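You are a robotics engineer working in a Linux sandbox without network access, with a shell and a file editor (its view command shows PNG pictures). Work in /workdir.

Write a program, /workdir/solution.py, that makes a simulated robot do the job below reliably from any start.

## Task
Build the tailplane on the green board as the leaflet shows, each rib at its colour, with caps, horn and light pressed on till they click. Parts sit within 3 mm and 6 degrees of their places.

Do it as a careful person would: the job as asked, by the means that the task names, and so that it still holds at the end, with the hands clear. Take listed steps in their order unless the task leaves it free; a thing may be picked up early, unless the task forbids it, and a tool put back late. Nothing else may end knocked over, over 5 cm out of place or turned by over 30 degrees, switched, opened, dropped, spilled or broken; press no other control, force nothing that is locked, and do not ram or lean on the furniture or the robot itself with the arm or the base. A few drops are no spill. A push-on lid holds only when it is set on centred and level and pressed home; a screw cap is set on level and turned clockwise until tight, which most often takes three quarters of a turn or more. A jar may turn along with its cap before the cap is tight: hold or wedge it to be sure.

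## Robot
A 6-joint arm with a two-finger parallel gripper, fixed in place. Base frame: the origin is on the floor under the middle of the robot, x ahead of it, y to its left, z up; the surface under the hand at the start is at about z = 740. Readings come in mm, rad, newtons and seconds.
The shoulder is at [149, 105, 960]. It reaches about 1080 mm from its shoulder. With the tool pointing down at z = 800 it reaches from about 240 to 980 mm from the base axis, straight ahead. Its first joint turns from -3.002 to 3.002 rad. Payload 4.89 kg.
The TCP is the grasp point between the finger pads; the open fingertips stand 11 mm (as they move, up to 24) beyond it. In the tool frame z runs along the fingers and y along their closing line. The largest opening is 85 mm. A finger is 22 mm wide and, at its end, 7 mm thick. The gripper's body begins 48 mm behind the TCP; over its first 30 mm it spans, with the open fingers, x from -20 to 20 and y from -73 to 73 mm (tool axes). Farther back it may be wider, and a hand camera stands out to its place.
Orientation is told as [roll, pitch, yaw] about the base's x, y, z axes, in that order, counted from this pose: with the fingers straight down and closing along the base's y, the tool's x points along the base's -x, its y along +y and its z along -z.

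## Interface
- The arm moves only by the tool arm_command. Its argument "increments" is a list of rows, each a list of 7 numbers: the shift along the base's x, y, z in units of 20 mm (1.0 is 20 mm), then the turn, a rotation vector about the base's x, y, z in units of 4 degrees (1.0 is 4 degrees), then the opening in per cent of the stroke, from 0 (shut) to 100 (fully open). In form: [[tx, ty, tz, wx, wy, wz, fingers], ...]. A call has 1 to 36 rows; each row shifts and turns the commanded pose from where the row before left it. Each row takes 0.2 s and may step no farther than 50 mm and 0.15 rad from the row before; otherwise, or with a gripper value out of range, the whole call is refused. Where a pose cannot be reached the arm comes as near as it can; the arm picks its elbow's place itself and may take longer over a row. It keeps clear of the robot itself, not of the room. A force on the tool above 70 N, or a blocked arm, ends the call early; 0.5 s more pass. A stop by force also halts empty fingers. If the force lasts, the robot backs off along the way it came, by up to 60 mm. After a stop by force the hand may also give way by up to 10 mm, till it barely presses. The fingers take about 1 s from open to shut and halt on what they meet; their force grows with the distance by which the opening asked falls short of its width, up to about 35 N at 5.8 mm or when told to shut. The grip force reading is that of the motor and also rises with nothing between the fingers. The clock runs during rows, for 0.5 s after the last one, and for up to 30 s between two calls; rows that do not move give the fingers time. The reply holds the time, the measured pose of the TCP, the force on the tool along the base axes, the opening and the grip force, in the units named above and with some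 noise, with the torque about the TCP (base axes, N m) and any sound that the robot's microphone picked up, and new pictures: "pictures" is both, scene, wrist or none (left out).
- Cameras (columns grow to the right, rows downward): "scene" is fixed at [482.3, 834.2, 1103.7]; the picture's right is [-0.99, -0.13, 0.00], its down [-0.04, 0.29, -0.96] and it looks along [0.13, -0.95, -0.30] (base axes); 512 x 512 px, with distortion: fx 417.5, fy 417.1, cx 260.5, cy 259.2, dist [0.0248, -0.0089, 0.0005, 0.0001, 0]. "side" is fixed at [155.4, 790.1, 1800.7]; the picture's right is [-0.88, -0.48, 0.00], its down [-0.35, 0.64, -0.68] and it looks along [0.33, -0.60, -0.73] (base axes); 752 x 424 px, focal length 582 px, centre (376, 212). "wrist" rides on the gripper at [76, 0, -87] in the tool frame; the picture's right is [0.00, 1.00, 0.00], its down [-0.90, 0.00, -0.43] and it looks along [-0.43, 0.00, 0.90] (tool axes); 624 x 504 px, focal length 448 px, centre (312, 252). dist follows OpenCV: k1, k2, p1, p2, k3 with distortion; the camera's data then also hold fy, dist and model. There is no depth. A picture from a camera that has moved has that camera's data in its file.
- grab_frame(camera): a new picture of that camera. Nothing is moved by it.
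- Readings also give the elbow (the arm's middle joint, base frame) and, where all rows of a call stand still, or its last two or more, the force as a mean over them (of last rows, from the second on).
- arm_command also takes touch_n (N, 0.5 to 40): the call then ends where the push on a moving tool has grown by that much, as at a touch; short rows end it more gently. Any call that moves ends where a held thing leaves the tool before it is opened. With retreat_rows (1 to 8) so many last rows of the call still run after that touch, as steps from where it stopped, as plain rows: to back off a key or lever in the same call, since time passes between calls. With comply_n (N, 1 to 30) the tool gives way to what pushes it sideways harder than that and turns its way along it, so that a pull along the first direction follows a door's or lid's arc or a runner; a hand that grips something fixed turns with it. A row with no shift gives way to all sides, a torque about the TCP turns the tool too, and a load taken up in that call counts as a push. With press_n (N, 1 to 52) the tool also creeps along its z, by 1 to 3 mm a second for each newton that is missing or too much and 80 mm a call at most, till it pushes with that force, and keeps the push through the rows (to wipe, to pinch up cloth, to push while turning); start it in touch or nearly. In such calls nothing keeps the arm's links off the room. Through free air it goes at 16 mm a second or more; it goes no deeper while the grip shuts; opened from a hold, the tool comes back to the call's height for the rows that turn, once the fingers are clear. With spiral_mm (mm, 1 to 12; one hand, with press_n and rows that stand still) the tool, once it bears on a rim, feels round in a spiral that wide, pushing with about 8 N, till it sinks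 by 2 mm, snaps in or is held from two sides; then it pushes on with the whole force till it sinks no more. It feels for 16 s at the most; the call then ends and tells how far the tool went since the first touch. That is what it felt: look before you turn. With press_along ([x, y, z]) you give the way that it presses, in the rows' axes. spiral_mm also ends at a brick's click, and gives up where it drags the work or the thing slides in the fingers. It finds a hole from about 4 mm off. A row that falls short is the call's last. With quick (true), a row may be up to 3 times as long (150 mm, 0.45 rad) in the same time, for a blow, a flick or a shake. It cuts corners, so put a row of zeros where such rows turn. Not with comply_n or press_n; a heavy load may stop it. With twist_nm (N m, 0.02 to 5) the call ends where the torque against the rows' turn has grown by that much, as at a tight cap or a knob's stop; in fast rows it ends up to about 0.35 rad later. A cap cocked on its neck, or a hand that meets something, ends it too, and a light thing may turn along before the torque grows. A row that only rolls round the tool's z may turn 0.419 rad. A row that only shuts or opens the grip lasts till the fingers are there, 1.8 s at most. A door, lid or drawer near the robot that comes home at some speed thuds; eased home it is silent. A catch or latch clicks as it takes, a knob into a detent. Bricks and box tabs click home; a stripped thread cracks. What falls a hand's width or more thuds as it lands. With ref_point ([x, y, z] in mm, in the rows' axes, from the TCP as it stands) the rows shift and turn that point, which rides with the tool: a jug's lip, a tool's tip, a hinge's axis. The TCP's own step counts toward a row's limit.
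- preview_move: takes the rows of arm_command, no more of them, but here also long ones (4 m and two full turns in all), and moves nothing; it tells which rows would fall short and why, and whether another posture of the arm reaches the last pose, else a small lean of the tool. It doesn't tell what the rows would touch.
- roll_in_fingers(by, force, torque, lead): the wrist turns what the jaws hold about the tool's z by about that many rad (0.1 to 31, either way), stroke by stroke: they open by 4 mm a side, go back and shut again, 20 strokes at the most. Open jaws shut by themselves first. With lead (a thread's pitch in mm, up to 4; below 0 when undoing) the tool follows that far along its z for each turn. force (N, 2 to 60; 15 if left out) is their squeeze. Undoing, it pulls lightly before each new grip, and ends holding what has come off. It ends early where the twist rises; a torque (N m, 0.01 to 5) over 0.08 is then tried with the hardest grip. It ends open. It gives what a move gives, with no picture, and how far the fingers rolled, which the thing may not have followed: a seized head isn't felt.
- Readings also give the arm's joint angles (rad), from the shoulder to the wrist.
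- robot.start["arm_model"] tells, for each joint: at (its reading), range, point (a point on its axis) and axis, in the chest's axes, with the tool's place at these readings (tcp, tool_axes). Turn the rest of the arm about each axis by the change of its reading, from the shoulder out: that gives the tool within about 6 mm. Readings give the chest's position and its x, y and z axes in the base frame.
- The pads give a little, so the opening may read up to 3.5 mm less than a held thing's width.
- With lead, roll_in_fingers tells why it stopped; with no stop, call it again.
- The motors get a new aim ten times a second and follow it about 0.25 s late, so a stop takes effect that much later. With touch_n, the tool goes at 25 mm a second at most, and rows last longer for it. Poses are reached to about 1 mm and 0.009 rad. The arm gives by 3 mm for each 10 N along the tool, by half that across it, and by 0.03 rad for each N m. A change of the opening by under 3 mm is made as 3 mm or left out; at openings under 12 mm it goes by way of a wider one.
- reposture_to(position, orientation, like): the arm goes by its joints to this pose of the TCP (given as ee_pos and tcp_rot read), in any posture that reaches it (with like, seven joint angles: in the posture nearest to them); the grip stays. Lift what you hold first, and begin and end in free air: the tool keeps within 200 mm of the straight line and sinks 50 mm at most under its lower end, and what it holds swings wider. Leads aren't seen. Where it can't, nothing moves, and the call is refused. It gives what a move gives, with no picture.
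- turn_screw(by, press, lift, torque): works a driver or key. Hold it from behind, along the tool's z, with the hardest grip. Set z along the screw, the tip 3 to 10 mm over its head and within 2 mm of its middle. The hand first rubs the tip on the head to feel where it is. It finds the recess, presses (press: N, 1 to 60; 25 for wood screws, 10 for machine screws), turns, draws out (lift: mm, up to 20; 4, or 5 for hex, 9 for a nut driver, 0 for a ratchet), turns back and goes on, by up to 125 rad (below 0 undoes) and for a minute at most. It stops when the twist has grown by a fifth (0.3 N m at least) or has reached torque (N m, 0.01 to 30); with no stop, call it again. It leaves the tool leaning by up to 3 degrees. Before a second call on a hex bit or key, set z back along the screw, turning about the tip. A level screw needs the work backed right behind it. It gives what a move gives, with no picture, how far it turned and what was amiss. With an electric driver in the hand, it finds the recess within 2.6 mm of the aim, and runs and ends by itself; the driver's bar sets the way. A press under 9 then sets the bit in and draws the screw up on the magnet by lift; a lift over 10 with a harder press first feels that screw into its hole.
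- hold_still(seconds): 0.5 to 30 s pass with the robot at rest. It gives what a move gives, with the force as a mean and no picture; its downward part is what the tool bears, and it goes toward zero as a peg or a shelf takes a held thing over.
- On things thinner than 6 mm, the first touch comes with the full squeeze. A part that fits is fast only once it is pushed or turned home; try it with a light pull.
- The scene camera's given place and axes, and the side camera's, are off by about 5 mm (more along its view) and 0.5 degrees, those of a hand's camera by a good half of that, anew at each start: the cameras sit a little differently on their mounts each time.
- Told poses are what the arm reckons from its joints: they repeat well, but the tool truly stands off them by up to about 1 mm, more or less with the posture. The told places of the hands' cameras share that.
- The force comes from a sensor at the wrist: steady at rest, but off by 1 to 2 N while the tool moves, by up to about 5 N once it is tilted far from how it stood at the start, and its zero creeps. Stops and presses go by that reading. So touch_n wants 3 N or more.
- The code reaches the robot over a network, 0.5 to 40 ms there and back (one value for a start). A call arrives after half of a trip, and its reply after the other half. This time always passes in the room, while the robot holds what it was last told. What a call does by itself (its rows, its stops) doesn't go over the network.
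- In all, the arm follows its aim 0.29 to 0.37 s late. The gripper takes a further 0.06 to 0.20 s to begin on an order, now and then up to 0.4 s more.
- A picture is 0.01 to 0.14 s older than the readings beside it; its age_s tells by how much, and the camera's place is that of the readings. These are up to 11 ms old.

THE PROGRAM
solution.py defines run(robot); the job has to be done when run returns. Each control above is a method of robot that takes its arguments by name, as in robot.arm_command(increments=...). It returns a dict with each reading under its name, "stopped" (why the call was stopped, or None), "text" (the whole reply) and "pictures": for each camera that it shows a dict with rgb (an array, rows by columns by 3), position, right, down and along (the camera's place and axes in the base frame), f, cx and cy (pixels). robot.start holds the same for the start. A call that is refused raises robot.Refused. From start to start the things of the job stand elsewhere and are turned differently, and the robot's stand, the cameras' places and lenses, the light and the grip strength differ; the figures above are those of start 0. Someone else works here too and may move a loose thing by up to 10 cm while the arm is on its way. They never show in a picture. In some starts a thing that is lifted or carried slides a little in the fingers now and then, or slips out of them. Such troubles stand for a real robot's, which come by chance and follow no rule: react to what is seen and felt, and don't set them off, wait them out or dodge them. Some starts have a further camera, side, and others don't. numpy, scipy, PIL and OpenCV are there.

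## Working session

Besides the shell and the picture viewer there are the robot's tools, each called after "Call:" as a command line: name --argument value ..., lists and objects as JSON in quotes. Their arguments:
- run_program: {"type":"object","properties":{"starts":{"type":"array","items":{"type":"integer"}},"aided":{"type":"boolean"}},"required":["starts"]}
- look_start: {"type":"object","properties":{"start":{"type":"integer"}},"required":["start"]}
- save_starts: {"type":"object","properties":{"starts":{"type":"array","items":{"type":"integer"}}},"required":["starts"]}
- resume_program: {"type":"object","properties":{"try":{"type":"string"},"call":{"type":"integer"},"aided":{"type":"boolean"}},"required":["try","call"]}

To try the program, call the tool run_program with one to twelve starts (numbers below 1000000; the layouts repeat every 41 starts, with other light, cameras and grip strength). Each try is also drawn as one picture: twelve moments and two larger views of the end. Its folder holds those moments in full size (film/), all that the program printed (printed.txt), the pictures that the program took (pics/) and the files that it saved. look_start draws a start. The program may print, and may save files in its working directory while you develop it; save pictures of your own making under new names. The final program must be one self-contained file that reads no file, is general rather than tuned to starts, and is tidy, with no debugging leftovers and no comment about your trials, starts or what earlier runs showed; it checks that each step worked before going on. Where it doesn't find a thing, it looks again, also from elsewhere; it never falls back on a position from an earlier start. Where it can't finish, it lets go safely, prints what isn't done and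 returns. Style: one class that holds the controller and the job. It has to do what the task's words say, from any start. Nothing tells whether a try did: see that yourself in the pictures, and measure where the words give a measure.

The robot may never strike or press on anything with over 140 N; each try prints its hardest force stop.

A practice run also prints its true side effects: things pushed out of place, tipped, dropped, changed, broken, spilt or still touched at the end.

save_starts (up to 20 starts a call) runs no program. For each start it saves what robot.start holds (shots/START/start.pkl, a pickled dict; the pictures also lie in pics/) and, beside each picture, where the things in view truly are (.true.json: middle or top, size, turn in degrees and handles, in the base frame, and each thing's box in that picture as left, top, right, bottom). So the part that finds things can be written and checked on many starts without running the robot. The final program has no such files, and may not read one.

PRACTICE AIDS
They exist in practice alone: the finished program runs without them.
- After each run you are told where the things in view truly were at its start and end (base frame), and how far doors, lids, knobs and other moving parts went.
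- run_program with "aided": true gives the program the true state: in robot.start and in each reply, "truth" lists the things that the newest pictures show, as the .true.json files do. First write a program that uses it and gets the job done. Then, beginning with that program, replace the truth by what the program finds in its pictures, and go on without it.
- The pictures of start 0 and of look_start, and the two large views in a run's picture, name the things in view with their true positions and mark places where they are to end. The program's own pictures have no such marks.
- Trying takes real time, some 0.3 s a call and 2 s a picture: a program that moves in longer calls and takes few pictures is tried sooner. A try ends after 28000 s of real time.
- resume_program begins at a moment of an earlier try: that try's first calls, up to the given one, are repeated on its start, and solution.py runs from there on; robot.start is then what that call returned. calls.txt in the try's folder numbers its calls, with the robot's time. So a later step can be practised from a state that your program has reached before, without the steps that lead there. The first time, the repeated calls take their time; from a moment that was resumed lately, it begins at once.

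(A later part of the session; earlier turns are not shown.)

```bash
cd /workdir; cat src/g_plan.py
```

```text
# ---------------------------------------------------------------- planning a grasp

GAPS = np.array([0.0, 1.0, 1.5, 2.0, 3.0, 4.0])
GAP_COSTS = np.array([100.0, 5.0, 3.5, 2.2, 0.7, 0.0])
PICK_MARGINS = {7.0: 0.0, 4.5: 0.4, 2.7: 0.8, 1.8: 3.0}
RELEASE_MARGINS = {4.2: 0.0, 1.6: 0.6}
REGRIP_COST = 9.0
EASY_REACH = 880.0
ROLL_GAP, ROLL_PRELOAD = 2.2, 2.0


class Relief:
    """The heights of the things round a spot, grown by each of GAPS."""

    def __init__(self, points, low, high):
        heights = height_map(points, low, high)
        self.low, self.size, self.top = np.float32(low), heights.shape, heights.max() + GAPS[-1]
        discs = [cv2.getStructuringElement(cv2.MORPH_ELLIPSE, (2 * int(gap / RELIEF_CELL) + 1,) * 2) for gap in GAPS]
        self.grown = [np.float16(cv2.dilate(heights, disc).ravel() + 0.5 + 0.55 * gap) for disc, gap in zip(discs, GAPS)]

    def under(self, points):
        """The heights under some points."""
        cells = np.moveaxis(np.int32((points[..., :2] - self.low[:2]) / RELIEF_CELL + 0.5), -1, 0)
        return self.grown[0][np.ravel_multi_index(cells, self.size, "clip")]

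    def spare(self, tools, opening):
        """For each tool pose and each gap, how far the hand could sink and still keep that gap."""
        if len(tools) > 200:
            return in_batches(functools.partial(self.spare, opening=opening), 200, tools)
        tools, points = np.float32(tools), hand_points(opening)
        z = tools[:, 2, :3] @ points.T + tools[:, 2, 3:]
        near = z.min(0, initial=np.inf) < max(self.top, z.min(initial=np.inf) + 1)
        z, points = z[:, near], points[near]
        row, col = (np.clip(((tools[:, i, :3] @ points.T + (tools[:, i, 3:] - self.low[i])) / RELIEF_CELL + 0.5)
                            .astype(np.int32), 0, self.size[i] - 1) for i in (0, 1))
        cells = row * self.size[1] + col
        return np.stack([(z - grown[cells]).min(1, initial=np.inf) for grown in self.grown], 1)


def posture_costs(tools, width, shoulder, drop=0.0):
    """The costs of a stack of tool poses as far as they don't depend on the things round about."""
    if len(tools) > 1 and tools.size > 16 * 5000:
        return in_batches(lambda some: posture_costs(some, width, shoulder, drop), (len(tools) + 1) // 2, tools)
    costs = np.full(tools.shape[:-2], np.inf)
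    upright = tools[..., 2, 2] < -0.4
    tools = tools[upright]
    lowest = (tools[:, 2, :3] @ hand_corners(width).T).min(1) + tools[:, 2, 3] + drop
    lifted = tools.copy()
    lifted[:, 2, 3] += 70
    posture = Posture(tools, shoulder)
    possible = posture.reachable & Posture(lifted, shoulder).reachable & (lowest > BENCH_Z + 1.2)
    leaning = np.degrees(np.arccos(np.minimum(-tools[:, 2, 2], 1)))
    costs[upright] = np.where(possible, 0.08 * leaning + 0.001 * leaning ** 2 + 0.004 * np.abs(posture.roll)
                              + 4 * ramp(np.abs(posture.roll), 158, LAST_JOINT_LIMIT), np.inf)
    return costs


def stand_off(tools):
    """Where a straight descent ends; a hand that is tilted sideways goes on from there along its fingers."""
    return shifted(tools, -36 * np.abs(tools[..., 2, 1:2]) * tools[..., :3, 2])


class Site:
    """A part's pose among the things round it, as a place for the hand to come down to.

    margins gives the cost of each gap between the open fingers and the part; drop is the greatest
    height from which the part may be let go.
    """

    def __init__(self, shape, place, points, shoulder, margins, drop=0.0):
        self.shoulder, self.margins, self.drops = shoulder, margins, np.arange(0, drop + 0.1, 1.0)
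        self.own = own = apply(place, shape.skin)
        window = own.min(0) - 200, own.max(0) + 200
        self.tall = points[points[:, 2] > 70]
        self.others = Relief(points, *window)
        self.everything = self.others if margins is RELEASE_MARGINS else Relief(np.vstack([points, own]), *window)

    def stances(self, tools, width):
        """For each tool pose, the least cost for want of room, and the opening and drop that give it."""
        table = np.full((len(tools), len(self.margins), len(self.drops)), np.inf)
        shut = self.others.spare(tools, width)
        some = shut[:, 0] + self.drops[-1] > 0
        openings = np.minimum(width + 2 * np.array(list(self.margins)), FULL_OPENING)
        for i, (opening, cost) in enumerate(zip(openings, self.margins.values())):
            deep = tools[some] @ pose(Z * max(0, fingertip(width) - fingertip(opening)))
            spare = np.minimum(shut[some], self.everything.spare(stand_off(deep), opening))
            tilted = np.abs(deep[:, 2, 1]) > 0.02
            spare[tilted] = np.minimum(spare[tilted], self.others.spare(deep[tilted], opening))
            table[some, i] = (np.where(spare[..., None] + self.drops > 0, GAP_COSTS[:, None], np.inf).min(1)
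                              + cost + 0.5 * self.drops)
        table = table.reshape(len(tools), len(self.margins) * len(self.drops))
        margin, drop = np.divmod(table.argmin(1), len(self.drops))
        return table.min(1), openings[margin], self.drops[drop]

    def choose(self, tools, rough, width, limits):
        """For each row of tool poses, the cost, column and opening of the best one below the row's limit."""
        worth = rough < limits[:, None]
        costs, openings = np.full((2, *rough.shape), np.inf)
        if worth.any():
            costs[worth], openings[worth], _ = self.stances(tools[worth], width)
        best = np.arange(len(rough)), (costs + rough).argmin(1)
        return (costs + rough)[best], best[1], openings[best]

    def admits(self, tool, opening=None):
        """Whether the arm has room and, if an opening is given, the open hand clears the part."""
        posture = Posture(tool, self.shoulder)
        return (posture.reachable and arm_gap(posture, self.tall) >= 0
                and (opening is None or hand_gap(tool, opening, self.own) > 1))


@dataclass
class Plan:
    """A carry: hold is the tool's pose in the part's frame.  Without a goal, the part is only lifted out."""
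    cost: float = np.inf
    grip: Grip = None
    hold: np.ndarray = None
    opening: float = FULL_OPENING
    goal: np.ndarray = None
    seating: bool = False
    wall: Wall = None


def harmless_drop(part, goal, seating):
    """From how high a part may be let go over a goal."""
    return part.drop if seating else np.clip(tipping_angle(part.shape, goal) // 8, 1, 5)


def plan_carry(part, start, goal, points, shoulder, seating):
    """The cheapest way to take a part from one pose to another in a single grasp."""
    drop = harmless_drop(part, goal, seating)
    source = Site(part.shape, start, points, shoulder, PICK_MARGINS)
    target = Site(part.shape, goal, points, shoulder, RELEASE_MARGINS, drop)
    turns = np.array([pose(yaw=yaw) for yaw in part.turns])
    best = Plan(60.0)
    for grip in part.grips:
        holds, costs = part.holds(grip)
        places = goal @ turns @ holds[:, None]
        place_costs = posture_costs(places, grip.width, shoulder, drop) + 22 * seating * (1 + places[..., 2, 2])
        useful = costs + place_costs.min(1) < best.cost
        holds, costs, places, place_costs = (a[useful] for a in (holds, costs, places, place_costs))
        picks = start @ turns @ holds[:, None]
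        pick_costs = posture_costs(picks, grip.width, shoulder)
        bounds = costs + pick_costs.min(1) + place_costs.min(1)
        order = np.argsort(bounds)
        for batch in np.array_split(order, len(order) * len(turns) // 240 + 1):
            if not len(batch) or bounds[batch[0]] > best.cost - 0.2:
                break
            left = best.cost - costs[batch]
            place, placed, _ = target.choose(places[batch], place_costs[batch], grip.width,
                                             left - pick_costs[batch].min(1))
            pick, picked, opening = source.choose(picks[batch], pick_costs[batch], grip.width, left - place)
            totals = costs[batch] + place + pick
            for k in np.argsort(totals):
                if totals[k] >= best.cost:
                    break
                i, spin = batch[k], turns[picked[k]]
                if source.admits(picks[i, picked[k]], opening[k]) and target.admits(places[i, placed[k]]):
                    best = Plan(totals[k], grip, spin @ holds[i], opening[k], goal @ turns[placed[k]] @ inv(spin), seating)
    return best if best.grip else Plan()


def pinches(own, rot, rng, count=90):
    """Random tool poses of one turn with some points between the pads, the widths held and the costs.

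    A pinch is good where the two contacts face each other and lie well within the pads.
    """
    local = np.float32(own @ rot)
    tips = rng.choice(local, count) + np.float32(Z * rng.uniform(3, 10, (count, 1)))
    outside = np.maximum(np.abs(local[:, 0] - tips[:, :1]) - 11, local[:, 2] - tips[:, 2:])
    outward = np.float32([-local[:, 1], local[:, 1]])[:, None]
    outer, inner = (np.where(outside < limit, outward, -1e4) for limit in (1, -2.5))
    faces = inner.max(-1)
    weights = np.exp(np.maximum(inner - faces[..., None], -20) / 0.4)
    contacts = weights @ local / weights.sum(-1)[..., None]
    widths = faces.sum(0)
    costs = (3 * (outer.max(-1) - faces).sum(0) + 0.03 * np.linalg.norm(contacts.mean(0) - local.mean(0), axis=1)
             + np.square(contacts[1] - contacts[0]) @ (70, 0, 30) / (widths + 3) ** 2
             + 3 * ramp(tips[:, 2] - contacts[..., 2].max(0), 6, 2.5))
    widths = np.clip(2 * np.round(widths / 2), 2, FULL_OPENING - 5)
    spots = np.c_[tips[:, 0], (faces[1] - faces[0]) / 2, tips[:, 2] - fingertip(widths)]
    return shifted(pose(rot=rot), spots @ rot.T), widths, costs + 100 * (faces.sum(0) > FULL_OPENING - 6)


def plan_pinch(part, points, shoulder, rng, count=260):
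    """Any hold at all on a part that lies awkwardly, good enough to lift it out."""
    site = Site(part.shape, part.pose, points, shoulder, PICK_MARGINS)
    angles = rng.normal(0, (25, 25, 1500 / part.shape.length), (count, 3)) * rng.random((count, 3))
    angles[:, 2] += heading(part.pose[:, 0]) + rng.choice([0, 90, 180, 270], count, p=[0.42, 0.08] * 2)
    rots = Rotation.from_euler("xyz", angles, degrees=True).as_matrix() @ DOWN
    tools, widths, costs = map(np.concatenate, zip(*[pinches(site.own, rot, rng) for rot in rots]))
    openings = np.zeros(len(tools))
    for width in np.unique(widths):
        some = np.flatnonzero((widths == width) & (costs < 14))
        room, openings[some], _ = site.stances(tools[some], width)
        costs[some] += room + 0.5 * posture_costs(tools[some], width, shoulder)
    costs[openings == 0] = np.inf
    for i in np.argsort(costs)[:50]:
        if costs[i] < 24 and site.admits(tools[i], openings[i]):
            return Plan(costs[i], Grip(1, (0, widths[i]), ()), inv(part.pose) @ tools[i], openings[i])
    return Plan()


def roll_start(part, place, wall, shoulder):
    """The pose of the open hand with one fingertip on the top of a part that lies flat against a wall."""
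    along, height = apply(inv(wall.foot) @ place, X * part.grips[1].best)[0], part.shape.high[2]
    spot = along, height - FULL_OPENING / 2, fingertip(FULL_OPENING) + ROLL_GAP
    tools = np.array([wall.foot @ pose(spot, rot=turn(Z, yaw) @ DOWN) for yaw in (0, 180)])
    return tools[posture_costs(tools, FULL_OPENING, shoulder).argmin()]


def plan_to_wall(part, wall, side, points, shoulder):
    """The carry that lays a part flat before a wall, with its underside towards it."""
    middle, thickness = part.shape.middle, np.ptp(part.shape.corners[:, 1])
    goal = wall.foot @ pose((0, wall.gap, thickness / 2), rot=turn(X, -90) @ turn(Z, side)) @ pose(-middle * (1, 1, 0))
    above, tool = points[points[:, 2] > wall.foot[2, 3] + 1], roll_start(part, goal, wall, shoulder)
    swept = [apply(shifted(goal, -by * wall.foot[:3, 1]), part.shape.skin) for by in np.arange(0, wall.gap - 2, 6)]
    swept += [apply(shifted(tool, by * wall.foot[:3, 1]), hand_points(FULL_OPENING)) for by in (-25, -12, 0, wall.gap + 4)]
    if KDTree(above).query(np.vstack(swept), distance_upper_bound=2)[0].min() < 2:
        return Plan()
    plan = plan_carry(part, part.pose, goal, points, shoulder, False)
    plan.wall = wall
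    return plan


def tipping_places(part, in_hand, opening, points, shoulder):
    """Poses of a held bar on its edge on a trestle, from which it tips on to its next side; the best first."""
    places = []
    for trestle, shift, yaw, tilt in itertools.product(part.trestles, (-22, 0, 22), (0, 180), (-58, 58)):
        place = pose(rot=turn(Z, yaw) @ turn(X, tilt)) @ pose(-part.shape.middle)
        places.append(trestle @ shifted(place, X * shift + Z * (1 - apply(place, part.shape.corners)[:, 2].min())))
    tools = np.array(places) @ inv(in_hand)
    costs = posture_costs(tools, opening, shoulder)
    for i in np.flatnonzero(np.isfinite(costs)):
        gap = min(hand_gap(tools[i], opening, points), arm_gap(Posture(tools[i], shoulder), points) + 4)
        costs[i] += np.inf if gap < 3 else 0.01 * np.linalg.norm(out_to(shoulder, places[i][:3, 3])) - gap
    return [places[i] for i in np.argsort(costs) if costs[i] < np.inf]


def overreach(spots, shoulder):
    """How far some spots lie beyond the reach of a hand that points straight down."""
    return np.maximum(np.linalg.norm(out_to(shoulder, spots), axis=-1) - EASY_REACH, 0)


def freeing_shifts(part, site):
    """For each of many level directions, the free shift that best helps to grip a part, and its worth."""
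    own = site.own[::len(site.own) // 200 + 1]
    beyond = overreach(own.mean(0), site.shoulder)
    ways = np.array([turn(Z, heading(part.pose[:, 0]) + angle) @ X for angle in range(0, 360, 10)])
    shifts = ways[:, None] * np.linspace(0.5, 20 + min(max(0.3 * part.shape.length, beyond), 90), 16)[:, None]
    places = own + shifts[:, :, None]
    sunk = np.sum(site.others.under(places) > places[..., 2] + 2.5, axis=-1)
    blocked = np.cumsum((sunk > sunk[:, :1] + 1) | (places[..., 1].mean(-1) < BENCH_Y[0] + 35), axis=1) > 0
    room = np.zeros(blocked.shape)
    for grip in part.grips:
        holds, costs = part.holds(grip)
        costs = costs + posture_costs(part.pose @ holds, grip.width, site.shoulder)
        for i in np.argsort(costs)[:min(np.isfinite(costs).sum(), 400):25]:
            spare = site.others.spare(shifted(part.pose @ holds[i], shifts.reshape(-1, 3)), grip.width + 14)
            room = np.maximum(room, (spare > 0).mean(1).reshape(room.shape))
    worth = ~blocked * (2 * gaussian_filter(room, (0, 1.5)) + ramp(np.linalg.norm(shifts, axis=-1), 0, 16)
                        + (beyond - overreach(places.mean(2), site.shoulder)) / 25)
    return shifts[np.arange(len(ways)), worth.argmax(1)], worth.max(1)


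def plan_shove(part, points, shoulder, rng, count=16000):
    """A pose of the shut hand beside a part, or else on it, and a stroke that moves the part to a better place."""
    site = Site(part.shape, part.pose, points, shoulder, PICK_MARGINS)
    shifts, worth = freeing_shifts(part, site)
    middle, odds = site.own.mean(0), np.exp(2 * worth)
    way, spots = rng.choice(len(shifts), count, p=odds / odds.sum()), rng.choice(site.own, count)
    run_up = unit(shifts[way]) * rng.uniform(0, 28, (count, 1))
    sideways = np.cross(unit(out_to(shoulder, middle)), Z)
    hands = np.array([pose(rot=turn(sideways, tilt) @ turn(Z, yaw) @ DOWN) @ pose(-Z * fingertip(0))
                      for tilt in (0, 0, 0, 15, 30, 45) for yaw in range(0, 360, 10)])
    hands[:, 2, 3] -= 6 + (hands[:, 2, :3] @ hand_corners(0.0).T).min(1) + hands[:, 2, 3]
    tools, strokes = shifted(rng.choice(hands, count), spots - run_up), run_up + shifts[way]
    free = np.min([site.others.spare(shifted(tools, share * strokes), 0.0)[:, 2] for share in np.linspace(0, 1, 6)], 0)
    tools = shifted(tools, Z * np.maximum(-free, 0)[:, None])
    landing = -site.everything.spare(tools, 0.0)[:, 2]
    off_centre = np.abs(np.cross(spots - middle, unit(run_up))[:, 2]) / part.shape.length
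    costs = (0.1 * posture_costs(tools, 0.0, shoulder) - (worth + rng.normal(0, 0.5, len(worth)))[way]
             + 2 * off_centre + 0.04 * spots[:, 2] + rng.normal(0, 0.1, count)
             + np.where(landing > 0.1, rng.uniform(1.5, 5) + 9 * (landing < 3), ramp(-free, 1, 2.5) + 9 * (free < -2.5)))
    for i in np.argsort(costs)[:200]:
        if site.admits(tools[i]) and site.admits(shifted(tools[i], strokes[i])):
            return tools[i], strokes[i]
    return None


def plan_chain(part, stages, points, shoulder):
    """The first carry of the cheapest chain that takes a part to its seat by way of some stages.

    Carries are worked out in full only once their rough cost puts them on the best chain.
    """
    places = [part.pose, *stages, part.target]
    last = len(places) - 1
    turns = np.array([pose(yaw=yaw) for yaw in part.turns])
    drops = [0, *(harmless_drop(part, stage, False) for stage in stages), part.drop]
    costs = np.full((last + 1, last + 1), np.inf)
    for grip in part.grips:
        holds, own = part.holds(grip)
        picks, puts = (np.array([posture_costs(place @ turns @ holds[:, None], grip.width, shoulder, drop * putting).min(1)
                                 for place, drop in zip(places, drops)]) for putting in (0, 1))
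        costs = np.minimum(costs, [(own + pick + puts).min(1) for pick in picks])
    spots = np.array([apply(place, part.shape.middle) for place in places])
    shaky = [0, *(100 / tipping_angle(part.shape, stage) for stage in stages), 0]
    tolls = REGRIP_COST + 0.01 * np.linalg.norm(spots - spots[:, None], axis=-1) + shaky
    costs, plans = costs + tolls + 4, {}
    while True:
        before = dijkstra(costs, indices=0, return_predecessors=True)[1]
        if before[last] < 0:
            return Plan()
        chain = [last]
        while chain[0] > 0:
            chain.insert(0, before[chain[0]])
        unknown = [pair for pair in zip(chain, chain[1:]) if pair not in plans]
        if not unknown:
            return plans[0, chain[1]]
        i, j = unknown[0]
        plans[i, j] = plan_carry(part, places[i], places[j], points, shoulder, j == last)
        costs[i, j] = plans[i, j].cost + tolls[i, j]
```

```bash
cd /workdir; cat src/e_parts.py; grep -n "def horn_shape" -A16 src/b_shapes.py; grep -n "def holders_shape" -A26 src/b_shapes.py
```

```text
# ---------------------------------------------------------------- the parts

@dataclass(eq=False)
class Thing:
    name: str
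    shape: Shape
    pose: np.ndarray = None


@dataclass(frozen=True)
class Grip:
    """Two opposite faces of a part, across one of its axes.

    face gives their ranges along the two other axes, the lower axis first.  Along the first of
    these, best is where the pads should lie, and landmarks are where something shows how far a
    long part has slid.  On narrow faces the fingers sink deeper than planned, till they touch down.
    """
    axis: int
    span: tuple
    face: tuple
    best: float = 0.0
    cost: float = 0.0
    landmarks: tuple = ()
    sink: float = 0.0

    @property
    def width(self):
        return self.span[1] - self.span[0]

    @functools.lru_cache(maxsize=4)
    def holds(self, shape):
        """Tool poses in the part's frame with enough of the pads on the faces, and their costs."""
        closing, plane = np.eye(3)[self.axis], np.delete(np.eye(3), self.axis, 0)
        low, high = np.array(self.face, float).T
        centre = np.array([np.clip(self.best, low[0], high[0]), high[1]])
        spots = [centre[i] + step * np.arange(np.ceil((low[i] - 14 - centre[i]) / step), (high[i] + 14 - centre[i]) / step)
                 for i, step in enumerate((np.clip((high[0] - low[0]) / 10, 2, 5), 1.5))]
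        tips = np.array(list(itertools.product(*spots)))
        pad = np.mgrid[-10:11:2, -23:0:2].reshape(2, -1).T
        ample = min(330, 0.9 * np.minimum(high - low, 22).prod())
        beyond = np.abs(shape.skin @ closing - np.mean(self.span)) - self.width / 2
        juts = np.unique(np.round(shape.skin[(beyond > 0.8) & (beyond < 8)] @ plane.T), axis=0)
        poses, costs = [], []
        for angle in np.radians(np.arange(0, 360, 10)):
            across, along = np.array([[np.cos(angle), np.sin(angle)], [np.sin(angle), -np.cos(angle)]])
            points = tips[:, None] + pad @ np.array([across, along])
            cover = ramp(np.minimum(points - low, high - points), -1, 1).prod(-1)
            share = np.minimum(4 * cover.sum(1) / ample, 1)
            s, t = np.moveaxis((juts - tips[:, None]) @ np.c_[across, along], -1, 0)
            keep = (share > 0.33) & ~np.any((np.abs(s) < 12.2) & (t < 1.2), axis=1)
            contact = np.einsum("ij,ijk->ik", cover[keep], points[keep]) / cover[keep].sum(1)[:, None]
            cost = (self.cost + 14 * (1 - share[keep]) ** 2 + 0.04 * np.abs(contact[:, 0] - self.best)
                    + np.abs((contact - tips[keep]) @ np.c_[across, along]) @ (0.3, 0.02))
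            for side in (closing, -closing):
                rot = np.c_[np.cross(side, along @ plane), side, along @ plane]
                tool = np.tile(pose(rot=rot), (len(cost), 1, 1))
                tool[:, :3, 3] = (tips[keep] - fingertip(self.width) * along) @ plane + closing * np.mean(self.span)
                marks = np.c_[self.landmarks, [high[1]] * len(self.landmarks)] @ plane
                ahead = (marks - tool[:, None, :3, 3]) @ rot[:, 0]
                unseen = len(marks) > 0 and ~np.any((ahead > 28) & (ahead < 75), axis=1)
                poses.append(tool)
                costs.append(cost + 12 * unseen)
        return np.vstack(poses), np.concatenate(costs)


@dataclass(eq=False)
class Wall:
    """A low, fixed edge: y points away from it at its foot, and gap is the room a finger needs there."""
    foot: np.ndarray
    gap: float


@dataclass(eq=False)
class Part(Thing):
    """A part with its seat, and with what it takes to get it there.

    entry is how high above its seat it first meets anything, catch where it stands till it is
    pressed, and drop from how high it may be let slide home; homes are its poses in holders; turns
    about z and spins about its long axis leave it unchanged; crown is where it is pressed; carrier
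    is the part that it is pressed on to; walls are where it can be stood up when it lies flat;
    trestles are where a bar that is a little higher than wide can be rolled off its side.
    """
    step: int = 0
    seat: np.ndarray = None
    grips: tuple = ()
    entry: float = 0.0
    catch: float = 0.0
    drop: float = 0.0
    homes: tuple = ()
    turns: tuple = (0,)
    spins: tuple = (np.eye(3),)
    walls: tuple = ()
    trestles: tuple = ()
    crown: tuple = None
    carrier: "Part" = None
    placed: bool = False
    last_at: np.ndarray = None
    failed_holds: tuple = ()

    @property
    def target(self):
        """The seat, where its carrier has really come to lie."""
        if self.carrier is None or not self.carrier.placed:
            return self.seat
        return self.carrier.pose @ inv(self.carrier.seat) @ self.seat

    def holds(self, grip):
        """The tool poses and costs of a grip, dearer where they are like a hold that has failed."""
        holds, costs = grip.holds(self.shape)
        for failed, yaw in itertools.product(self.failed_holds, self.turns):
            apart = np.abs(holds - pose(yaw=yaw) @ failed)
            costs = costs + 6 * np.all(apart < (0.25, 0.25, 0.25, 15), axis=(1, 2))
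        return holds, costs

    def lose(self, last_pose):
        self.pose, self.placed, self.last_at = None, False, apply(last_pose, self.shape.middle)

    def righted(self, place):
        """Of the poses that look just like one, that with z highest and y most level."""
        alike = place @ pose(self.shape.middle) @ [pose(rot=r) for r in self.spins] @ pose(-self.shape.middle)
        return alike[np.argmax(np.round(alike[:, 2, 2] - np.abs(alike[:, 2, 1]), 2))]

    def nearest_rest(self, place):
        return max((rest @ pose(yaw=yaw) for rest in self.rests for yaw in self.turns),
                   key=lambda rest: rest[2, :3] @ place[2, :3])

    def falls_to(self, place):
        """The number of the rest that it ends in when it is let go so tilted."""
        ups = self.righted(place)[2, :3] @ [turn(Z, yaw) for yaw in self.turns]
        return np.argmin([np.arccos(min(1, (ups @ rest[2, :3]).max())) / tipping_angle(self.shape, rest)
                          for rest in self.rests])

    def rests(self):
        """The different poses in which it can stand or lie on the bench, upright first."""
        rests = []
        for axis, degrees in ((X, 0), (X, 90), (X, -90), (X, 180), (Y, 90), (Y, -90)):
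            rest = self.righted(resting(self.shape, turn(axis, degrees)))
            twins = [r @ pose(yaw=yaw) for r in rests for yaw in self.turns]
            if all(rest[2, :3] @ r[2, :3] < 0.9 for r in twins) and tipping_angle(self.shape, rest) > 4:
                rests.append(rest)
        return rests


def resting(shape, rot):
    """The pose in which a shape comes to rest on the bench when it is laid down turned by rot."""
    centre = shape.skin.mean(0)
    planes = ConvexHull(shape.corners).equations
    planes = planes[planes[:, :3] @ rot.T[:, 2] < -0.9]
    normal = planes[np.argmax(planes @ np.r_[centre, 1]), :3]
    rot = Rotation.align_vectors([-Z], [rot @ normal])[0].as_matrix() @ rot
    return pose(Z * (BENCH_Z - (shape.corners @ rot[2]).min()), rot=rot)


def tipping_angle(shape, rest):
    """How far a resting shape can be tilted before it falls over."""
    corners, centre = apply(rest, shape.corners), apply(rest, shape.skin.mean(0))
    floor = corners[:, 2].min()
    foot = ConvexHull(corners[corners[:, 2] < floor + 0.3, :2], qhull_options="QJ")
    return np.degrees(np.arctan2(-(foot.equations @ np.r_[centre[:2], 1]).max(), centre[2] - floor))


def dome_grips(radius, height, wall):
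    return [Grip(1, (-radius, radius), ((-2, 2), (0, wall))), Grip(2, (0, height), ((-3, 3), (-3, 3)), cost=8)]


def make_parts():
    """The parts in the order of the leaflet's steps."""
    both_ways, any_way = (0, 180), tuple(range(0, 360, 30))
    stands = [pose((0, y, RACK_Z)) for y in STAND_Y]
    rack = [pose((x, RACK_Y, RACK_Z), 90) for x in RACK_X]
    round_z = [turn(Z, angle) for angle in range(0, 360, 5)]
    spar_grips = [Grip(1, (-4.5, 4.5), ((-80, 80), (0, 28))), Grip(2, (0, 28), ((-70, 70), (-4.5, 4.5)), cost=4, sink=4)]
    spar_grips += [Grip(2, (0, 28), ((x - 12, x + 12), (-4.5, 4.5)), x, cost=14, sink=4) for x in (-126, 126)]
    parts = [Part(name, spar_shape(material, side < 0), step=2, seat=pose((0, side * SPAR_Y, 0)), entry=14,
                  homes=stands, grips=spar_grips, turns=both_ways, crown=(0, 0, 28),
                  walls=[Wall(pose((0, side * (SPAR_Y - 12), 0), 90 + 90 * side), 3)])
             for name, material, side in (("main spar", "wood", 1), ("hinge spar", "brown", -1))]

    def crosspiece(name, shape, step, x, grips, **more):
        return Part(name, shape, step=step, seat=pose((x, 0, 6), 90), entry=22, grips=grips,
                    crown=(0, 0, 34), **more)

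    rib_grips = [Grip(1, (-3, 3), ((-28, 28), (0, 34)), 8), Grip(2, (0, 34), ((-27, 27), (-3, 3)), 8, cost=4, sink=5)]
    stand_sides = [Wall(pose((side * 80, -203, BENCH_Z), side * 90), 22) for side in (-1, 1)]
    over_block = Grip(2, (0, 34), ((-27, 27), (-10, 10)), 16, cost=4)
    parts += [crosspiece(f"{colour} rib", rib_shape(nose, colour), 3, x, rib_grips, homes=rack, walls=stand_sides)
              for x, nose, colour in zip(RIB_X, RIB_NOSE, RIB_COLOURS)]
    root = crosspiece("root block", block_shape(111).done(), 4, -BLOCK_X,
                      [Grip(1, (-10, 10), ((-42, 70), (0, 34)), 20), over_block], drop=8)
    tip = crosspiece("tip block", tip_shape(), 4, BLOCK_X,
                     [Grip(1, (-40.7, 10), ((-16, 24), (0, 30)), 4), over_block], drop=8)
    bracket_grips = [Grip(1, (-9, 9), ((-21, 11), (0, 18)), -14), Grip(0, (-21, 11), ((-9, 9), (6, 17)), cost=1),
                     Grip(2, (0, 18), ((-18, -7), (-9, 9)), -12, cost=4)]
    brackets = [Part(f"{end} bracket", bracket_shape(), step=5, seat=pose((x, -SPAR_Y, 10), 90), entry=18,
                     grips=bracket_grips, drop=5, crown=(-9, 0, 18))
                for end, x in (("root", -HINGE_X), ("tip", HINGE_X))]
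    elevator = Part("elevator", elevator_shape(), step=6, seat=pose((0, HINGE_Y, 16)), entry=22,
                    grips=[Grip(1, (-25.4, 23), ((-35, 60), (0, 12)), landmarks=(SOCKET[0], HINGE_X))], crown=(0, 0, 12))
    parts += [root, tip, *brackets, elevator]
    parts += [Part(bracket.name.replace("bracket", "cap"), dome_shape(7.8, 14.3, 4.4, 2.3, "black"), step=7,
                   seat=pose((bracket.seat[0, 3], HINGE_Y, 28)), entry=10, turns=any_way, spins=round_z,
                   grips=dome_grips(7.9, 14.3, 10), carrier=bracket, crown=(0, 0, 14.3)) for bracket in brackets]
    stringer = Shape().box((-140, 140), (-5, 5), (0, 11), "wood").done()
    trestles = [pose((x - 18.5, RACK_Y + 17, BENCH_Z + 16), 90) for x in RACK_X[:-1]]
    trestles.append(pose((0, np.mean(STAND_Y), BENCH_Z + 16)))
    parts += [Part(f"{side} stringer", stringer, step=8, seat=pose((0, y, 30)), entry=10, turns=both_ways,
                   spins=[turn(X, angle) for angle in range(0, 360, 90)], trestles=trestles,
                   grips=[Grip(1, (-5, 5), ((-120, 120), (0, 11)), landmarks=(-140, 140))], crown=(0, 0, 11))
              for side, y in (("front", SPAR_Y), ("rear", -SPAR_Y))]
    rod = Shape().lathe([(6, -139), (6, 139)], "orange", (0, 6), axis=0).done()
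    slope = heading((RIB_X[-1] - RIB_X[0], RIB_NOSE[-1] - RIB_NOSE[0]))
    parts.append(Part("leading edge rod", rod, step=9, seat=pose((0, np.mean(RIB_NOSE), 14), slope), entry=16,
                      turns=both_ways, homes=[pose((*CRADLE, RACK_Z), 90)], crown=(0, 0, 12),
                      spins=[turn(X, angle) for angle in range(0, 360, 5)],
                      grips=[Grip(1, (-6, 6), ((-120, 120), (3, 9)), landmarks=(-139, 139))]))
    parts.append(Part("light", dome_shape(8.8, 19, 6, 0.9, "green"), step=10, seat=tip.seat @ pose((*LAMP_PIN, 30)),
                      entry=10, catch=4.5, turns=any_way, spins=round_z, grips=dome_grips(8.8, 19, 13.5), carrier=tip, crown=(0, 0, 19)))
    horn_grips = [Grip(1, (-3, 3), ((-8, 8), (4, 30))),
                  Grip(0, (-11.9, 11.9), ((-8.8, 8.8), (0, 3.7)), cost=3),
                  Grip(0, (-7.3, 7.3), ((-4.8, 4.8), (-9.4, 0)), cost=4),
                  Grip(0, (-6.8, 6.8), ((-3, 3), (20, 25)), cost=9)]
    parts.append(Part("horn", horn_shape(), step=10, seat=elevator.seat @ pose((*SOCKET, 12), 90), entry=9.5,
                      turns=both_ways, homes=[pose(HOLDER, 90)], carrier=elevator, crown=(0, 0, 30.5),
                      grips=horn_grips, drop=5))
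    return parts


184:def horn_shape():
185-    shape = Shape(1.5).box((-7.3, 7.3), (-4.8, 4.8), (-9.4, 0), "red")
186-    shape.box((-11.9, 11.9), (-8.8, 8.8), (0, 3.7), "red")
187-    return shape.prism([(-11.3, 3.7), (11.3, 3.7), (5, 30.5), (-5, 30.5)], 1, -3, 3, "red").done()
188-
189-
190-def board_shape():
191-    shape = Shape().box((-205, 205), (-115, 119), (BENCH_Z, 0), "wood")
192-    shape.mark(oblong((-205, 205), (-115, 119)), 2, 0, 1, "board")
193-    for x, colour in zip(RIB_X, RIB_COLOURS):
194-        shape.mark(circle((x, 0), 7.4), 2, 0.05, 1, colour)
195-    for sx in (-1, 1):
196-        shape.box((sx * HINGE_X - 15, sx * HINGE_X + 15), (-102, -66), (0, 10), "wood")
197-        for y in (-SPAR_Y, SPAR_Y):
198-            stop = [(sx * x, z) for x, z in ((170.4, 0), (182, 0), (182, 6), (172.4, 6), (170.4, 3))]
199-            shape.prism(stop, 1, y - 12, y + 12, "wood")
200-            for sy in (-1, 1):
212:def holders_shape():
213-    """The rib rack, the spar stands, the rod's cradles and the horn's holder."""
214-    shape = Shape()
215-
216-    def comb(ends, slots, width, height):
217-        cuts = [p for centre in sorted(slots) for p in notch(centre, width, height, 4)]
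218-        outline = [(ends[0], 0), (ends[0], height)] + cuts + [(ends[1], height), (ends[1], 0)]
219-        return np.array(outline) + (0, BENCH_Z)
220-
221-    for y in (-19, 19, 53):
222-        shape.prism(comb((-444, -227), RACK_X, 7, 16), 1, RACK_Y + y - 5, RACK_Y + y + 5, "wood")
223-    for x in (-90, 90):
224-        shape.prism(comb((-226, -150), STAND_Y, 10, 16), 0, x - 10, x + 10, "wood")
225-    for y in (-91, 91):
226-        shape.prism(comb((CRADLE[0] - 13, CRADLE[0] + 13), CRADLE[:1], 13, 10), 1,
227-                    CRADLE[1] + y - 8, CRADLE[1] + y + 8, "wood")
228-    x, y, z = HOLDER
229-    shape.box((x - 22, x + 22), (y - 15, y + 15), (BENCH_Z, z), "wood")
230-    return shape.mark(oblong((x - 5.7, x + 5.7), (y - 8.2, y + 8.2)), 2, z, 1, "hole").done()
231-
232-
233-def leaflet_shape():
234-    """A card that leans back on a folded foot; the origin is the middle of its lower edge."""
235-    shape = Shape(6).prism([(0, 0), (137, 263), (138, 262.5), (1, 0)], 0, -210, 210, "white")
236-    return shape.prism([(20, 0), (110, 190), (190, 0)], 0, -80, 80, "white").done()
237-
238-
```

```bash
cd /workdir; awk '/== horn/{f=1} f' runs/031_start42/printed.txt | cut -c1-230 | head -90; cat dev/dbg.py | head -120
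```

```text
# ======================= development logging =======================
import time as _time, pickle as _pickle, traceback as _tb
np.set_printoptions(precision=1,suppress=True,linewidth=220)
_log=open('log.txt','w'); _n=[0]; _tiles=[]; _last=[None]; _fits=[]
def LOG(*a): print(*a,file=_log,flush=True)
class _Robot:
    def __init__(s,r): s.r=r; s.start=r.start; s.Refused=r.Refused
    def __getattr__(s,k):
        f=getattr(s.r,k)
        def g(**kw):
            out=f(**kw); _n[0]+=1; _widths[_n[0]]=out.get('width')
            extra=[l for l in out['text'].split('\n') if not l.startswith(('time','ee_pos','tcp_rot','force','mean force','ft_torque','width','grasp_force','joint','elbow','chest','wrist','stopped in row')) and l.strip()]
            if k=='grab_frame': return out
            if out['stopped'] or extra or 'press_n' in kw or (_inlower[0] and ('touch_n' in kw or _inlower[0]>1)):
                if _inlower[0]: _inlower[0]=2
                b=_B[0]; R=b.jig[:3,:3].T; t=apply(inv(b.jig),out['ee_pos'])
                LOG('      #%d'%_n[0],{q:v for q,v in kw.items() if q not in('increments','press_along')},'tcp',t,'F',R@out['force'],'T',np.round(100*R@out['ft_torque']),'w',out['width'],(out['stopped'] or '').replace('the force on the tool changed by as much as was asked','touch').replace('; the commanded pose now lies on the row\'s line, as far along as the tool got','')[:150],' | '.join(extra)[:260])
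            return out
        return g
_gauges=[]; _inlower=[0]; _B=[None]; _widths={}
_align=align
def align(*a,**k):
    _last[0]=m=_align(*a,**k); _fits.append(m); del _fits[:-8]; return m
def _tile(label,m=None):
    m=m or _last[0]
    for o in m.outlines[:1]:
        im=np.clip(255*(o.view.rgb[...,::-1]/255.)**0.77,0,255).astype(np.uint8)
        a=np.maximum(o.pixels.min(0)-30,0).astype(int); b=(o.pixels.max(0)+30).astype(int); im=im[a[1]:b[1],a[0]:b[0]]
        z=min(3,420/max(im.shape[:2])); im=cv2.resize(im,None,fx=z,fy=z,interpolation=cv2.INTER_CUBIC)
        for p in o.pixels: cv2.circle(im,tuple(np.round(((p-a+0.5)*z-0.5)*16).astype(int).tolist()),10,(255,0,255),-1,cv2.LINE_AA,4)
        im=np.pad(im,((16,0),(0,max(0,150-im.shape[1])),(0,0))); cv2.putText(im,'%d %s'%(_n[0],label),(1,12),0,0.42,(255,255,255),1,cv2.LINE_AA)
        import os; os.makedirs('fits',exist_ok=True); cv2.imwrite('fits/%03d_%s.jpg'%(_n[0],label.replace(' ','_')),im,[1,92])
def _wrap(name,after,before=None):
    f=getattr(TailplaneBuilder,name,None)
    if f is None: return
    def g(self,*a,**k):
        ctx=before(self,*a,**k) if before else None; t0=_time.process_time()
        try: r=f(self,*a,**k)
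        except Trouble as e:
            _inlower[0]=0
            LOG('   !! #%d %s: %s'%(_n[0],name,e),[w for w in _widths.values() if w is not None][-3:] if 'missed' in str(e) else '')
            if name in('confirm','gauge') and _last[0]: _tile('FAIL '+name); LOG('      support %.2f colour %.2f'%(_last[0].support,colour_share(_last[0].outlines)))
            raise
        after(self,r,ctx,_time.process_time()-t0,*a,**k); return r
    setattr(TailplaneBuilder,name,g)
def _state(b):
    _pickle.dump(dict(jig=b.jig,gains=b.gains,mount=b.mount,err=b.mount_error,leaflet=b.leaflet.pose,parts=[(p.pose,p.placed) for p in b.parts]),open('state%03d.pkl'%_n[0],'wb'))
def _q(): return 'sup %.2f col %.2f'%(_last[0].support,colour_share(_last[0].outlines))
def _plan(b,p,c,t,part,*a):
    if p.goal is None: return LOG('   plan cost PINCH %.1f w %.0f open %.0f tip'%(p.cost,p.grip.width,p.opening),apply(p.hold,Z*fingertip(p.grip.width)).round(),'lean %.0f'%lean(part.pose@p.hold),'%.1fs'%t)
    LOG('   plan cost %.1f w %.0f open %.0f tip'%(p.cost,p.grip.width,p.opening),apply(p.hold,Z*fingertip(p.grip.width)),'lean %.0f %.0f'%(lean(part.pose@p.hold),lean(p.goal@p.hold)),'skew' if not np.allclose(p.hold,p.hold) else '','goal',untwist(p.goal),'%.1fs'%t)
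_wrap('next_carry',_plan)
_wrap('calibrate',lambda b,r,c,t,v:LOG('calibrated',untwist(b.jig),untwist(b.mount_error),'%.2f'%r.support))
_wrap('locate',lambda b,r,c,t,p,*a,**k:LOG('   #%d locate %-17s %.2f'%(_n[0],p.name,r),*([] if p.pose is None else [apply(p.pose,p.shape.middle).round(),'up',p.pose[2,:3].round(2).tolist(),'yaw %.0f'%heading(p.pose[:,0])]),'%.0fs'%t))
for _k in('stand_up','shove'): _wrap(_k,lambda *a:_inlower.__setitem__(0,0),lambda b,p,*a,_k=_k:(LOG('   #%d %s'%(_n[0],_k),p.name),_state(b),_inlower.__setitem__(0,2)))
_wrap('roll_over',lambda b,*a:(_inlower.__setitem__(0,0),LOG('   #%d rolled over; stand_up'%_n[0])),lambda b:_inlower.__setitem__(0,2))
_wrap('confirm',lambda b,r,c,t,p,*a:(LOG('   #%d confirm'%_n[0],_q(),difference(c,p.pose)),_tile('confirm '+p.name)),lambda b,p,*a:p.pose)
_wrap('gauge',lambda b,r,c,t,*a:(LOG('   #%d gauge'%_n[0],'sup %.2f col %.2f'%(r.support,colour_share(r.outlines)),r.x,'+-',r.spread,'w',b.reply['width'],'%.1fs'%t),_tile('gauge '+b.held.name,r),_gauges.append((_n[0],b.held.name,c,r.support)),_pickle.dump(_gauges,open('gauges.pkl','wb'))),lambda b,v:b.in_hand)
_wrap('offset_seen',lambda b,r,c,t,th,v:(LOG('   offset',th.name,_q(),difference(th.pose,r@th.pose)),th is b.board or _tile('offset '+th.name)))
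def _insp(b,r,c,t,p,v,*a):
    s=min((p.seat@pose(yaw=y) for y in p.turns),key=lambda s:p.shape.distance(s,p.pose))
    if r>1.5 or p.step==max(q.step for q in b.parts if q.placed or q is p):
        LOG('   #%d misfit %-16s %.1f'%(_n[0],p.name,r),difference(s,p.pose),len(v),'!!' if r>2.5 else '')
_wrap('misfit',_insp)
_wrap('check',lambda b,r,c,t,*a:(LOG('   check %.0fs'%t),_state(b)))
_wrap('find_again',lambda *a:None,lambda b,p:(LOG('   find_again',p.name,p.last_at),_state(b)))
_wrap('follow',lambda *a,**k:None); _wrap('put',lambda *a,**k:None); _wrap('set_aside',lambda *a,**k:LOG('   set aside'))
_wrap('lower',lambda b,r,c,t,g,d,*a:(LOG('   lower drop %.0f short'%d,np.round(r,1),'off',difference(g,b.tool@b.in_hand)),_inlower.__setitem__(0,0)),lambda *a:_inlower.__setitem__(0,1))
_wrap('take',lambda b,r,c,t,p:LOG('   #%d took w %.1f'%(_n[0],b.reply['width'])),lambda b,p:(LOG('== %s (after #%d, t=%.0f)'%(p.name,_n[0],b.reply['time'])),_state(b)))
for _k in('push','tamp'): _wrap(_k,lambda b,r,c,t,*a,_k=_k,**k:LOG('   #%d %s'%(_n[0],_k),a[-1],'clicked',b.clicked))
_wrap('feel_in',lambda b,r,c,t:LOG('   !! #%d spiral sank %.1f'%(_n[0],r)))
_sl=spot_leaflet
def spot_leaflet(*a):
    s=_sl(*a); LOG('leaflet %.2f'%s.support,None if s.pose is None else untwist(s.pose)); return s
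_run=run
def run(robot):
    _pickle.dump(robot.start,open('start.pkl','wb')); r=_Robot(robot); _init=TailplaneBuilder.__init__
    def init(self,*a): _B[0]=self; _init(self,*a)
    TailplaneBuilder.__init__=init
    try: _run(r)
    except Exception: LOG(_tb.format_exc()); raise
    finally: LOG('end #%d cpu %.0f'%(_n[0],_time.process_time())); _state(_B[0]); _pickle.dump(_widths,open('widths.pkl','wb'))
```

```bash
cd /workdir; awk '/== horn/{f=1} f' runs/031_start42/log.txt | cut -c1-210 | head -90; grep -n "horn" runs/031_start42/printed.txt | head -30
```

```text
== horn (after #515, t=1172)
   plan cost 4.6 w 24 open 38 tip [ 0.  -4.   3.7] lean 2 2  goal [ 250.  -200.3   -2.6    0.   140.1  113. ] 9.8s
   #517 confirm sup 0.67 col 1.00 [ 0.5 -0.2 -0.   0.  -0.  -0.3]
   #522 took w 24.0
   #524 gauge sup 0.54 col 1.00 [-0.1 -0.   1.1  0.  -1.2  0.3] +- [0.7 0.1 0.9 0.6 0.5 0.3] w 24.0 0.3s
      #527 {'touch_n': 9} tcp [ 250.3 -195.2   16.8] F [ 0.3 -0.8  1.5] T [11.  9.  2.] w 24.0  
   lower drop 0 short -0.7 off [ 0.3  0.9 -0.7  0.1  0.1 -0.1]
== horn (after #529, t=1206)
   plan cost 22.0 w 24 open 38 tip [ 0.   4.  -0.8] lean 62 40  goal [ 226.  -214.    -2.6    0.     0.    90. ] 2.8s
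   #531 confirm sup 0.77 col 1.00 [ 0.5  0.3  0.   0.  -0.  -0.7]
   #536 took w 24.0
   #538 gauge sup 0.61 col 1.00 [-1.3 -0.4  1.5  0.4  0.3 -0.3] +- [0.4 0.1 0.6 0.7 1.5 0.7] w 24.0 0.3s
      #541 {'touch_n': 9} tcp [ 204.6 -213.3   17.7] F [-1.7 -1.3 -1. ] T [ 18. -25.  14.] w 24.0  
   lower drop 2 short 0.6 off [ 0.   0.3  2.5 -0.2  0.  -0. ]
== horn (after #543, t=1236)
   plan cost 0.6 w 6 open 20 tip [ 0.   0.  10.5] lean 0 3  goal [-51.3 -87.1  27.4  -2.    1.9  89.8] 0.2s
   !! #545 confirm: the horn is not where it was 
      support 0.01 colour 0.00
   !! #545 take: the horn is not where it was 
   find_again horn [ 226. -214.    8.]
   #554 locate horn              0.79 [ 269. -213.   -5.] up [-0.0, 0.98, -0.21] yaw 89 6s
   #563 locate horn              0.75 [ 269. -214.   -5.] up [-0.0, 0.98, -0.21] yaw 89 0s
== horn (after #563, t=1297)
   plan cost 24.8 w 24 open 38 tip [0.  2.  2.2] lean 42 60  goal [ 226.  -214.    -2.6    0.     0.    90. ] 3.9s
   #565 confirm sup 0.80 col 0.78 [-0.1  0.1 -0.  -0.  -0.   0.3]
   #570 took w 24.0
   #572 gauge sup 0.66 col 1.00 [-0.2  0.2  0.9 -0.  -1.   0.2] +- [0.5 0.2 0.8 0.5 0.5 0.4] w 24.0 0.3s
      #575 {'touch_n': 9} tcp [ 202.  -214.2   15.7] F [-2.8 -1.7 -1. ] T [ 16. -29.  22.] w 24.0  
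   lower drop 4 short 0.3 off [-0.1 -0.5  4.2 -0.2  0.3 -0.2]
== horn (after #577, t=1328)
   plan cost 0.6 w 6 open 20 tip [ 0.   0.  10.5] lean 0 3  goal [-51.3 -87.1  27.4  -2.    1.9  89.8] 0.2s
   !! #579 confirm: the horn is not where it was 
      support 0.10 colour 0.13
   !! #579 take: the horn is not where it was 
   find_again horn [ 226. -214.    8.]
   #588 locate horn              0.76 [ 258. -212.   -5.] up [-0.0, 0.98, -0.21] yaw 93 5s
   #597 locate horn              0.74 [ 258. -212.   -5.] up [-0.0, 0.98, -0.21] yaw 94 0s
== horn (after #597, t=1389)
   plan cost 24.8 w 24 open 38 tip [0.  2.  2.2] lean 42 60  goal [ 226.  -214.    -2.6    0.     0.    90. ] 4.2s
   #599 confirm sup 0.76 col 1.00 [-0.7  0.   0.   0.   0.   0. ]
   #604 took w 24.0
   #606 gauge sup 0.67 col 1.00 [ 0.   0.3  1.  -0.1 -0.7  0.3] +- [0.6 0.2 0.9 0.6 0.6 0.5] w 24.0 0.3s
      #609 {'touch_n': 9} tcp [ 202.  -213.9   15.8] F [-3.5 -2.1 -1.6] T [ 20. -41.  27.] w 24.0  
   lower drop 4 short 0.3 off [-0.5 -0.2  4.4 -0.  -0.1 -0.2]
== horn (after #611, t=1419)
   plan cost 0.6 w 6 open 20 tip [ 0.   0.  10.5] lean 0 3  goal [-51.3 -87.1  27.4  -2.    1.9  89.8] 0.2s
   !! #613 confirm: the horn is not where it was 
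      support 0.02 colour 0.03
   !! #613 take: the horn is not where it was 
   find_again horn [ 226. -214.    8.]
   #622 locate horn              0.75 [ 260. -217.   -5.] up [-0.0, 0.98, -0.21] yaw 81 4s
   #631 locate horn              0.72 [ 260. -217.   -5.] up [-0.0, 0.98, -0.21] yaw 81 0s
== horn (after #631, t=1479)
   plan cost 24.7 w 24 open 38 tip [0.  2.  2.2] lean 42 60  goal [ 226.  -214.    -2.6    0.     0.    90. ] 4.1s
   #633 confirm sup 0.67 col 1.00 [-0.4 -0.1  0.   0.   0.   0.2]
   #639 took w 24.0
   #641 gauge sup 0.60 col 1.00 [-0.6  0.   1.2 -0.1 -2.5 -0.1] +- [0.6 0.2 1.1 0.6 0.6 0.5] w 24.0 0.3s
      #644 {'touch_n': 9} tcp [ 202.1 -214.7   16.3] F [-3.5 -1.6 -1.2] T [ 16. -35.  20.] w 24.0  
   lower drop 4 short 0.4 off [-0.  -0.6  4.4  0.2 -0.2  0.2]
== horn (after #646, t=1510)
   plan cost 0.6 w 6 open 20 tip [ 0.   0.  10.5] lean 0 3  goal [-51.3 -87.1  27.4  -2.    1.9  89.8] 0.2s
   !! #648 confirm: the horn is not where it was 
      support 0.01 colour 0.00
   !! #648 take: the horn is not where it was 
   find_again horn [ 226. -214.    8.]
   #657 locate horn              0.76 [ 269. -214.   -5.] up [-0.0, 0.98, -0.21] yaw 90 5s
   #666 locate horn              0.74 [ 269. -214.   -5.] up [-0.0, 0.98, -0.21] yaw 90 0s
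== horn (after #666, t=1571)
   plan cost 24.8 w 24 open 38 tip [0.  2.  2.2] lean 42 60  goal [ 226.  -214.    -2.6    0.     0.    90. ] 3.3s
   #668 confirm sup 0.75 col 0.82 [-0.7 -0.1  0.  -0.   0.  -0.1]
   #673 took w 24.0
   #675 gauge sup 0.70 col 1.00 [ 0.1  0.2  0.3 -0.1 -1.3 -0.1] +- [0.5 0.2 0.8 0.7 0.5 0.5] w 24.0 0.2s
      #678 {'touch_n': 9} tcp [ 202.8 -214.1   15.4] F [-3.8 -1.1 -1.3] T [ 13. -38.  15.] w 24.0  
   lower drop 4 short 0.5 off [ 0.2 -0.3  4.6  0.2 -0.2 -0.1]
== horn (after #680, t=1600)
   plan cost 0.6 w 6 open 20 tip [ 0.   0.  10.5] lean 0 3  goal [-51.3 -87.1  27.4  -2.    1.9  89.8] 0.1s
   !! #682 confirm: the horn is not where it was 
      support 0.01 colour 0.00
   !! #682 take: the horn is not where it was 
   find_again horn [ 226. -214.    8.]
   #691 locate horn              0.78 [ 267. -213.   -5.] up [-0.0, 0.98, -0.21] yaw 91 4s
   #700 locate horn              0.74 [ 267. -213.   -5.] up [-0.0, 0.98, -0.21] yaw 91 0s
== horn (after #700, t=1660)
   plan cost 24.8 w 24 open 38 tip [0.  2.  2.2] lean 42 60  goal [ 226.  -214.    -2.6    0.     0.    90. ] 4.4s
   #702 confirm sup 0.76 col 0.88 [-0.5  0.2  0.   0.   0.   0.2]
   #707 took w 24.0
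   #709 gauge sup 0.72 col 1.00 [-0.2 -0.   1.  -0.1 -0.7 -0. ] +- [0.5 0.2 0.8 0.5 0.5 0.4] w 24.0 0.3s
      #712 {'touch_n': 9} tcp [ 201.6 -214.2   14.6] F [-3.4 -1.4 -0.8] T [ 16. -31.  19.] w 24.0  
   lower drop 3 short -0.4 off [-0.4  0.   2.6  0.   0.   0.3]
== horn (after #714, t=1691)
5:Trouble: the horn is not where it was.
6:Trouble: the horn is not where it was.
7:Trouble: the horn is not where it was.
8:Trouble: the horn is not where it was.
9:Trouble: the horn is not where it was.
10:Trouble: the horn is not where it was.
11:Trouble: the horn is not where it was.
12:Trouble: the horn is not where it was.
13:Trouble: the horn is not where it was.
14:Trouble: the horn is not where it was.
15:Trouble: the horn is not where it was.
16:Trouble: the horn slipped out of the fingers.
17:Trouble: the horn is not where it was.
18:Trouble: the horn is not where it was.
19:Trouble: the horn is not where it was.
20:Trouble: the horn is not where it was.
21:Trouble: the horn is not where it was.
22:Trouble: the horn is not where it was.
24:Not in place: horn.
```

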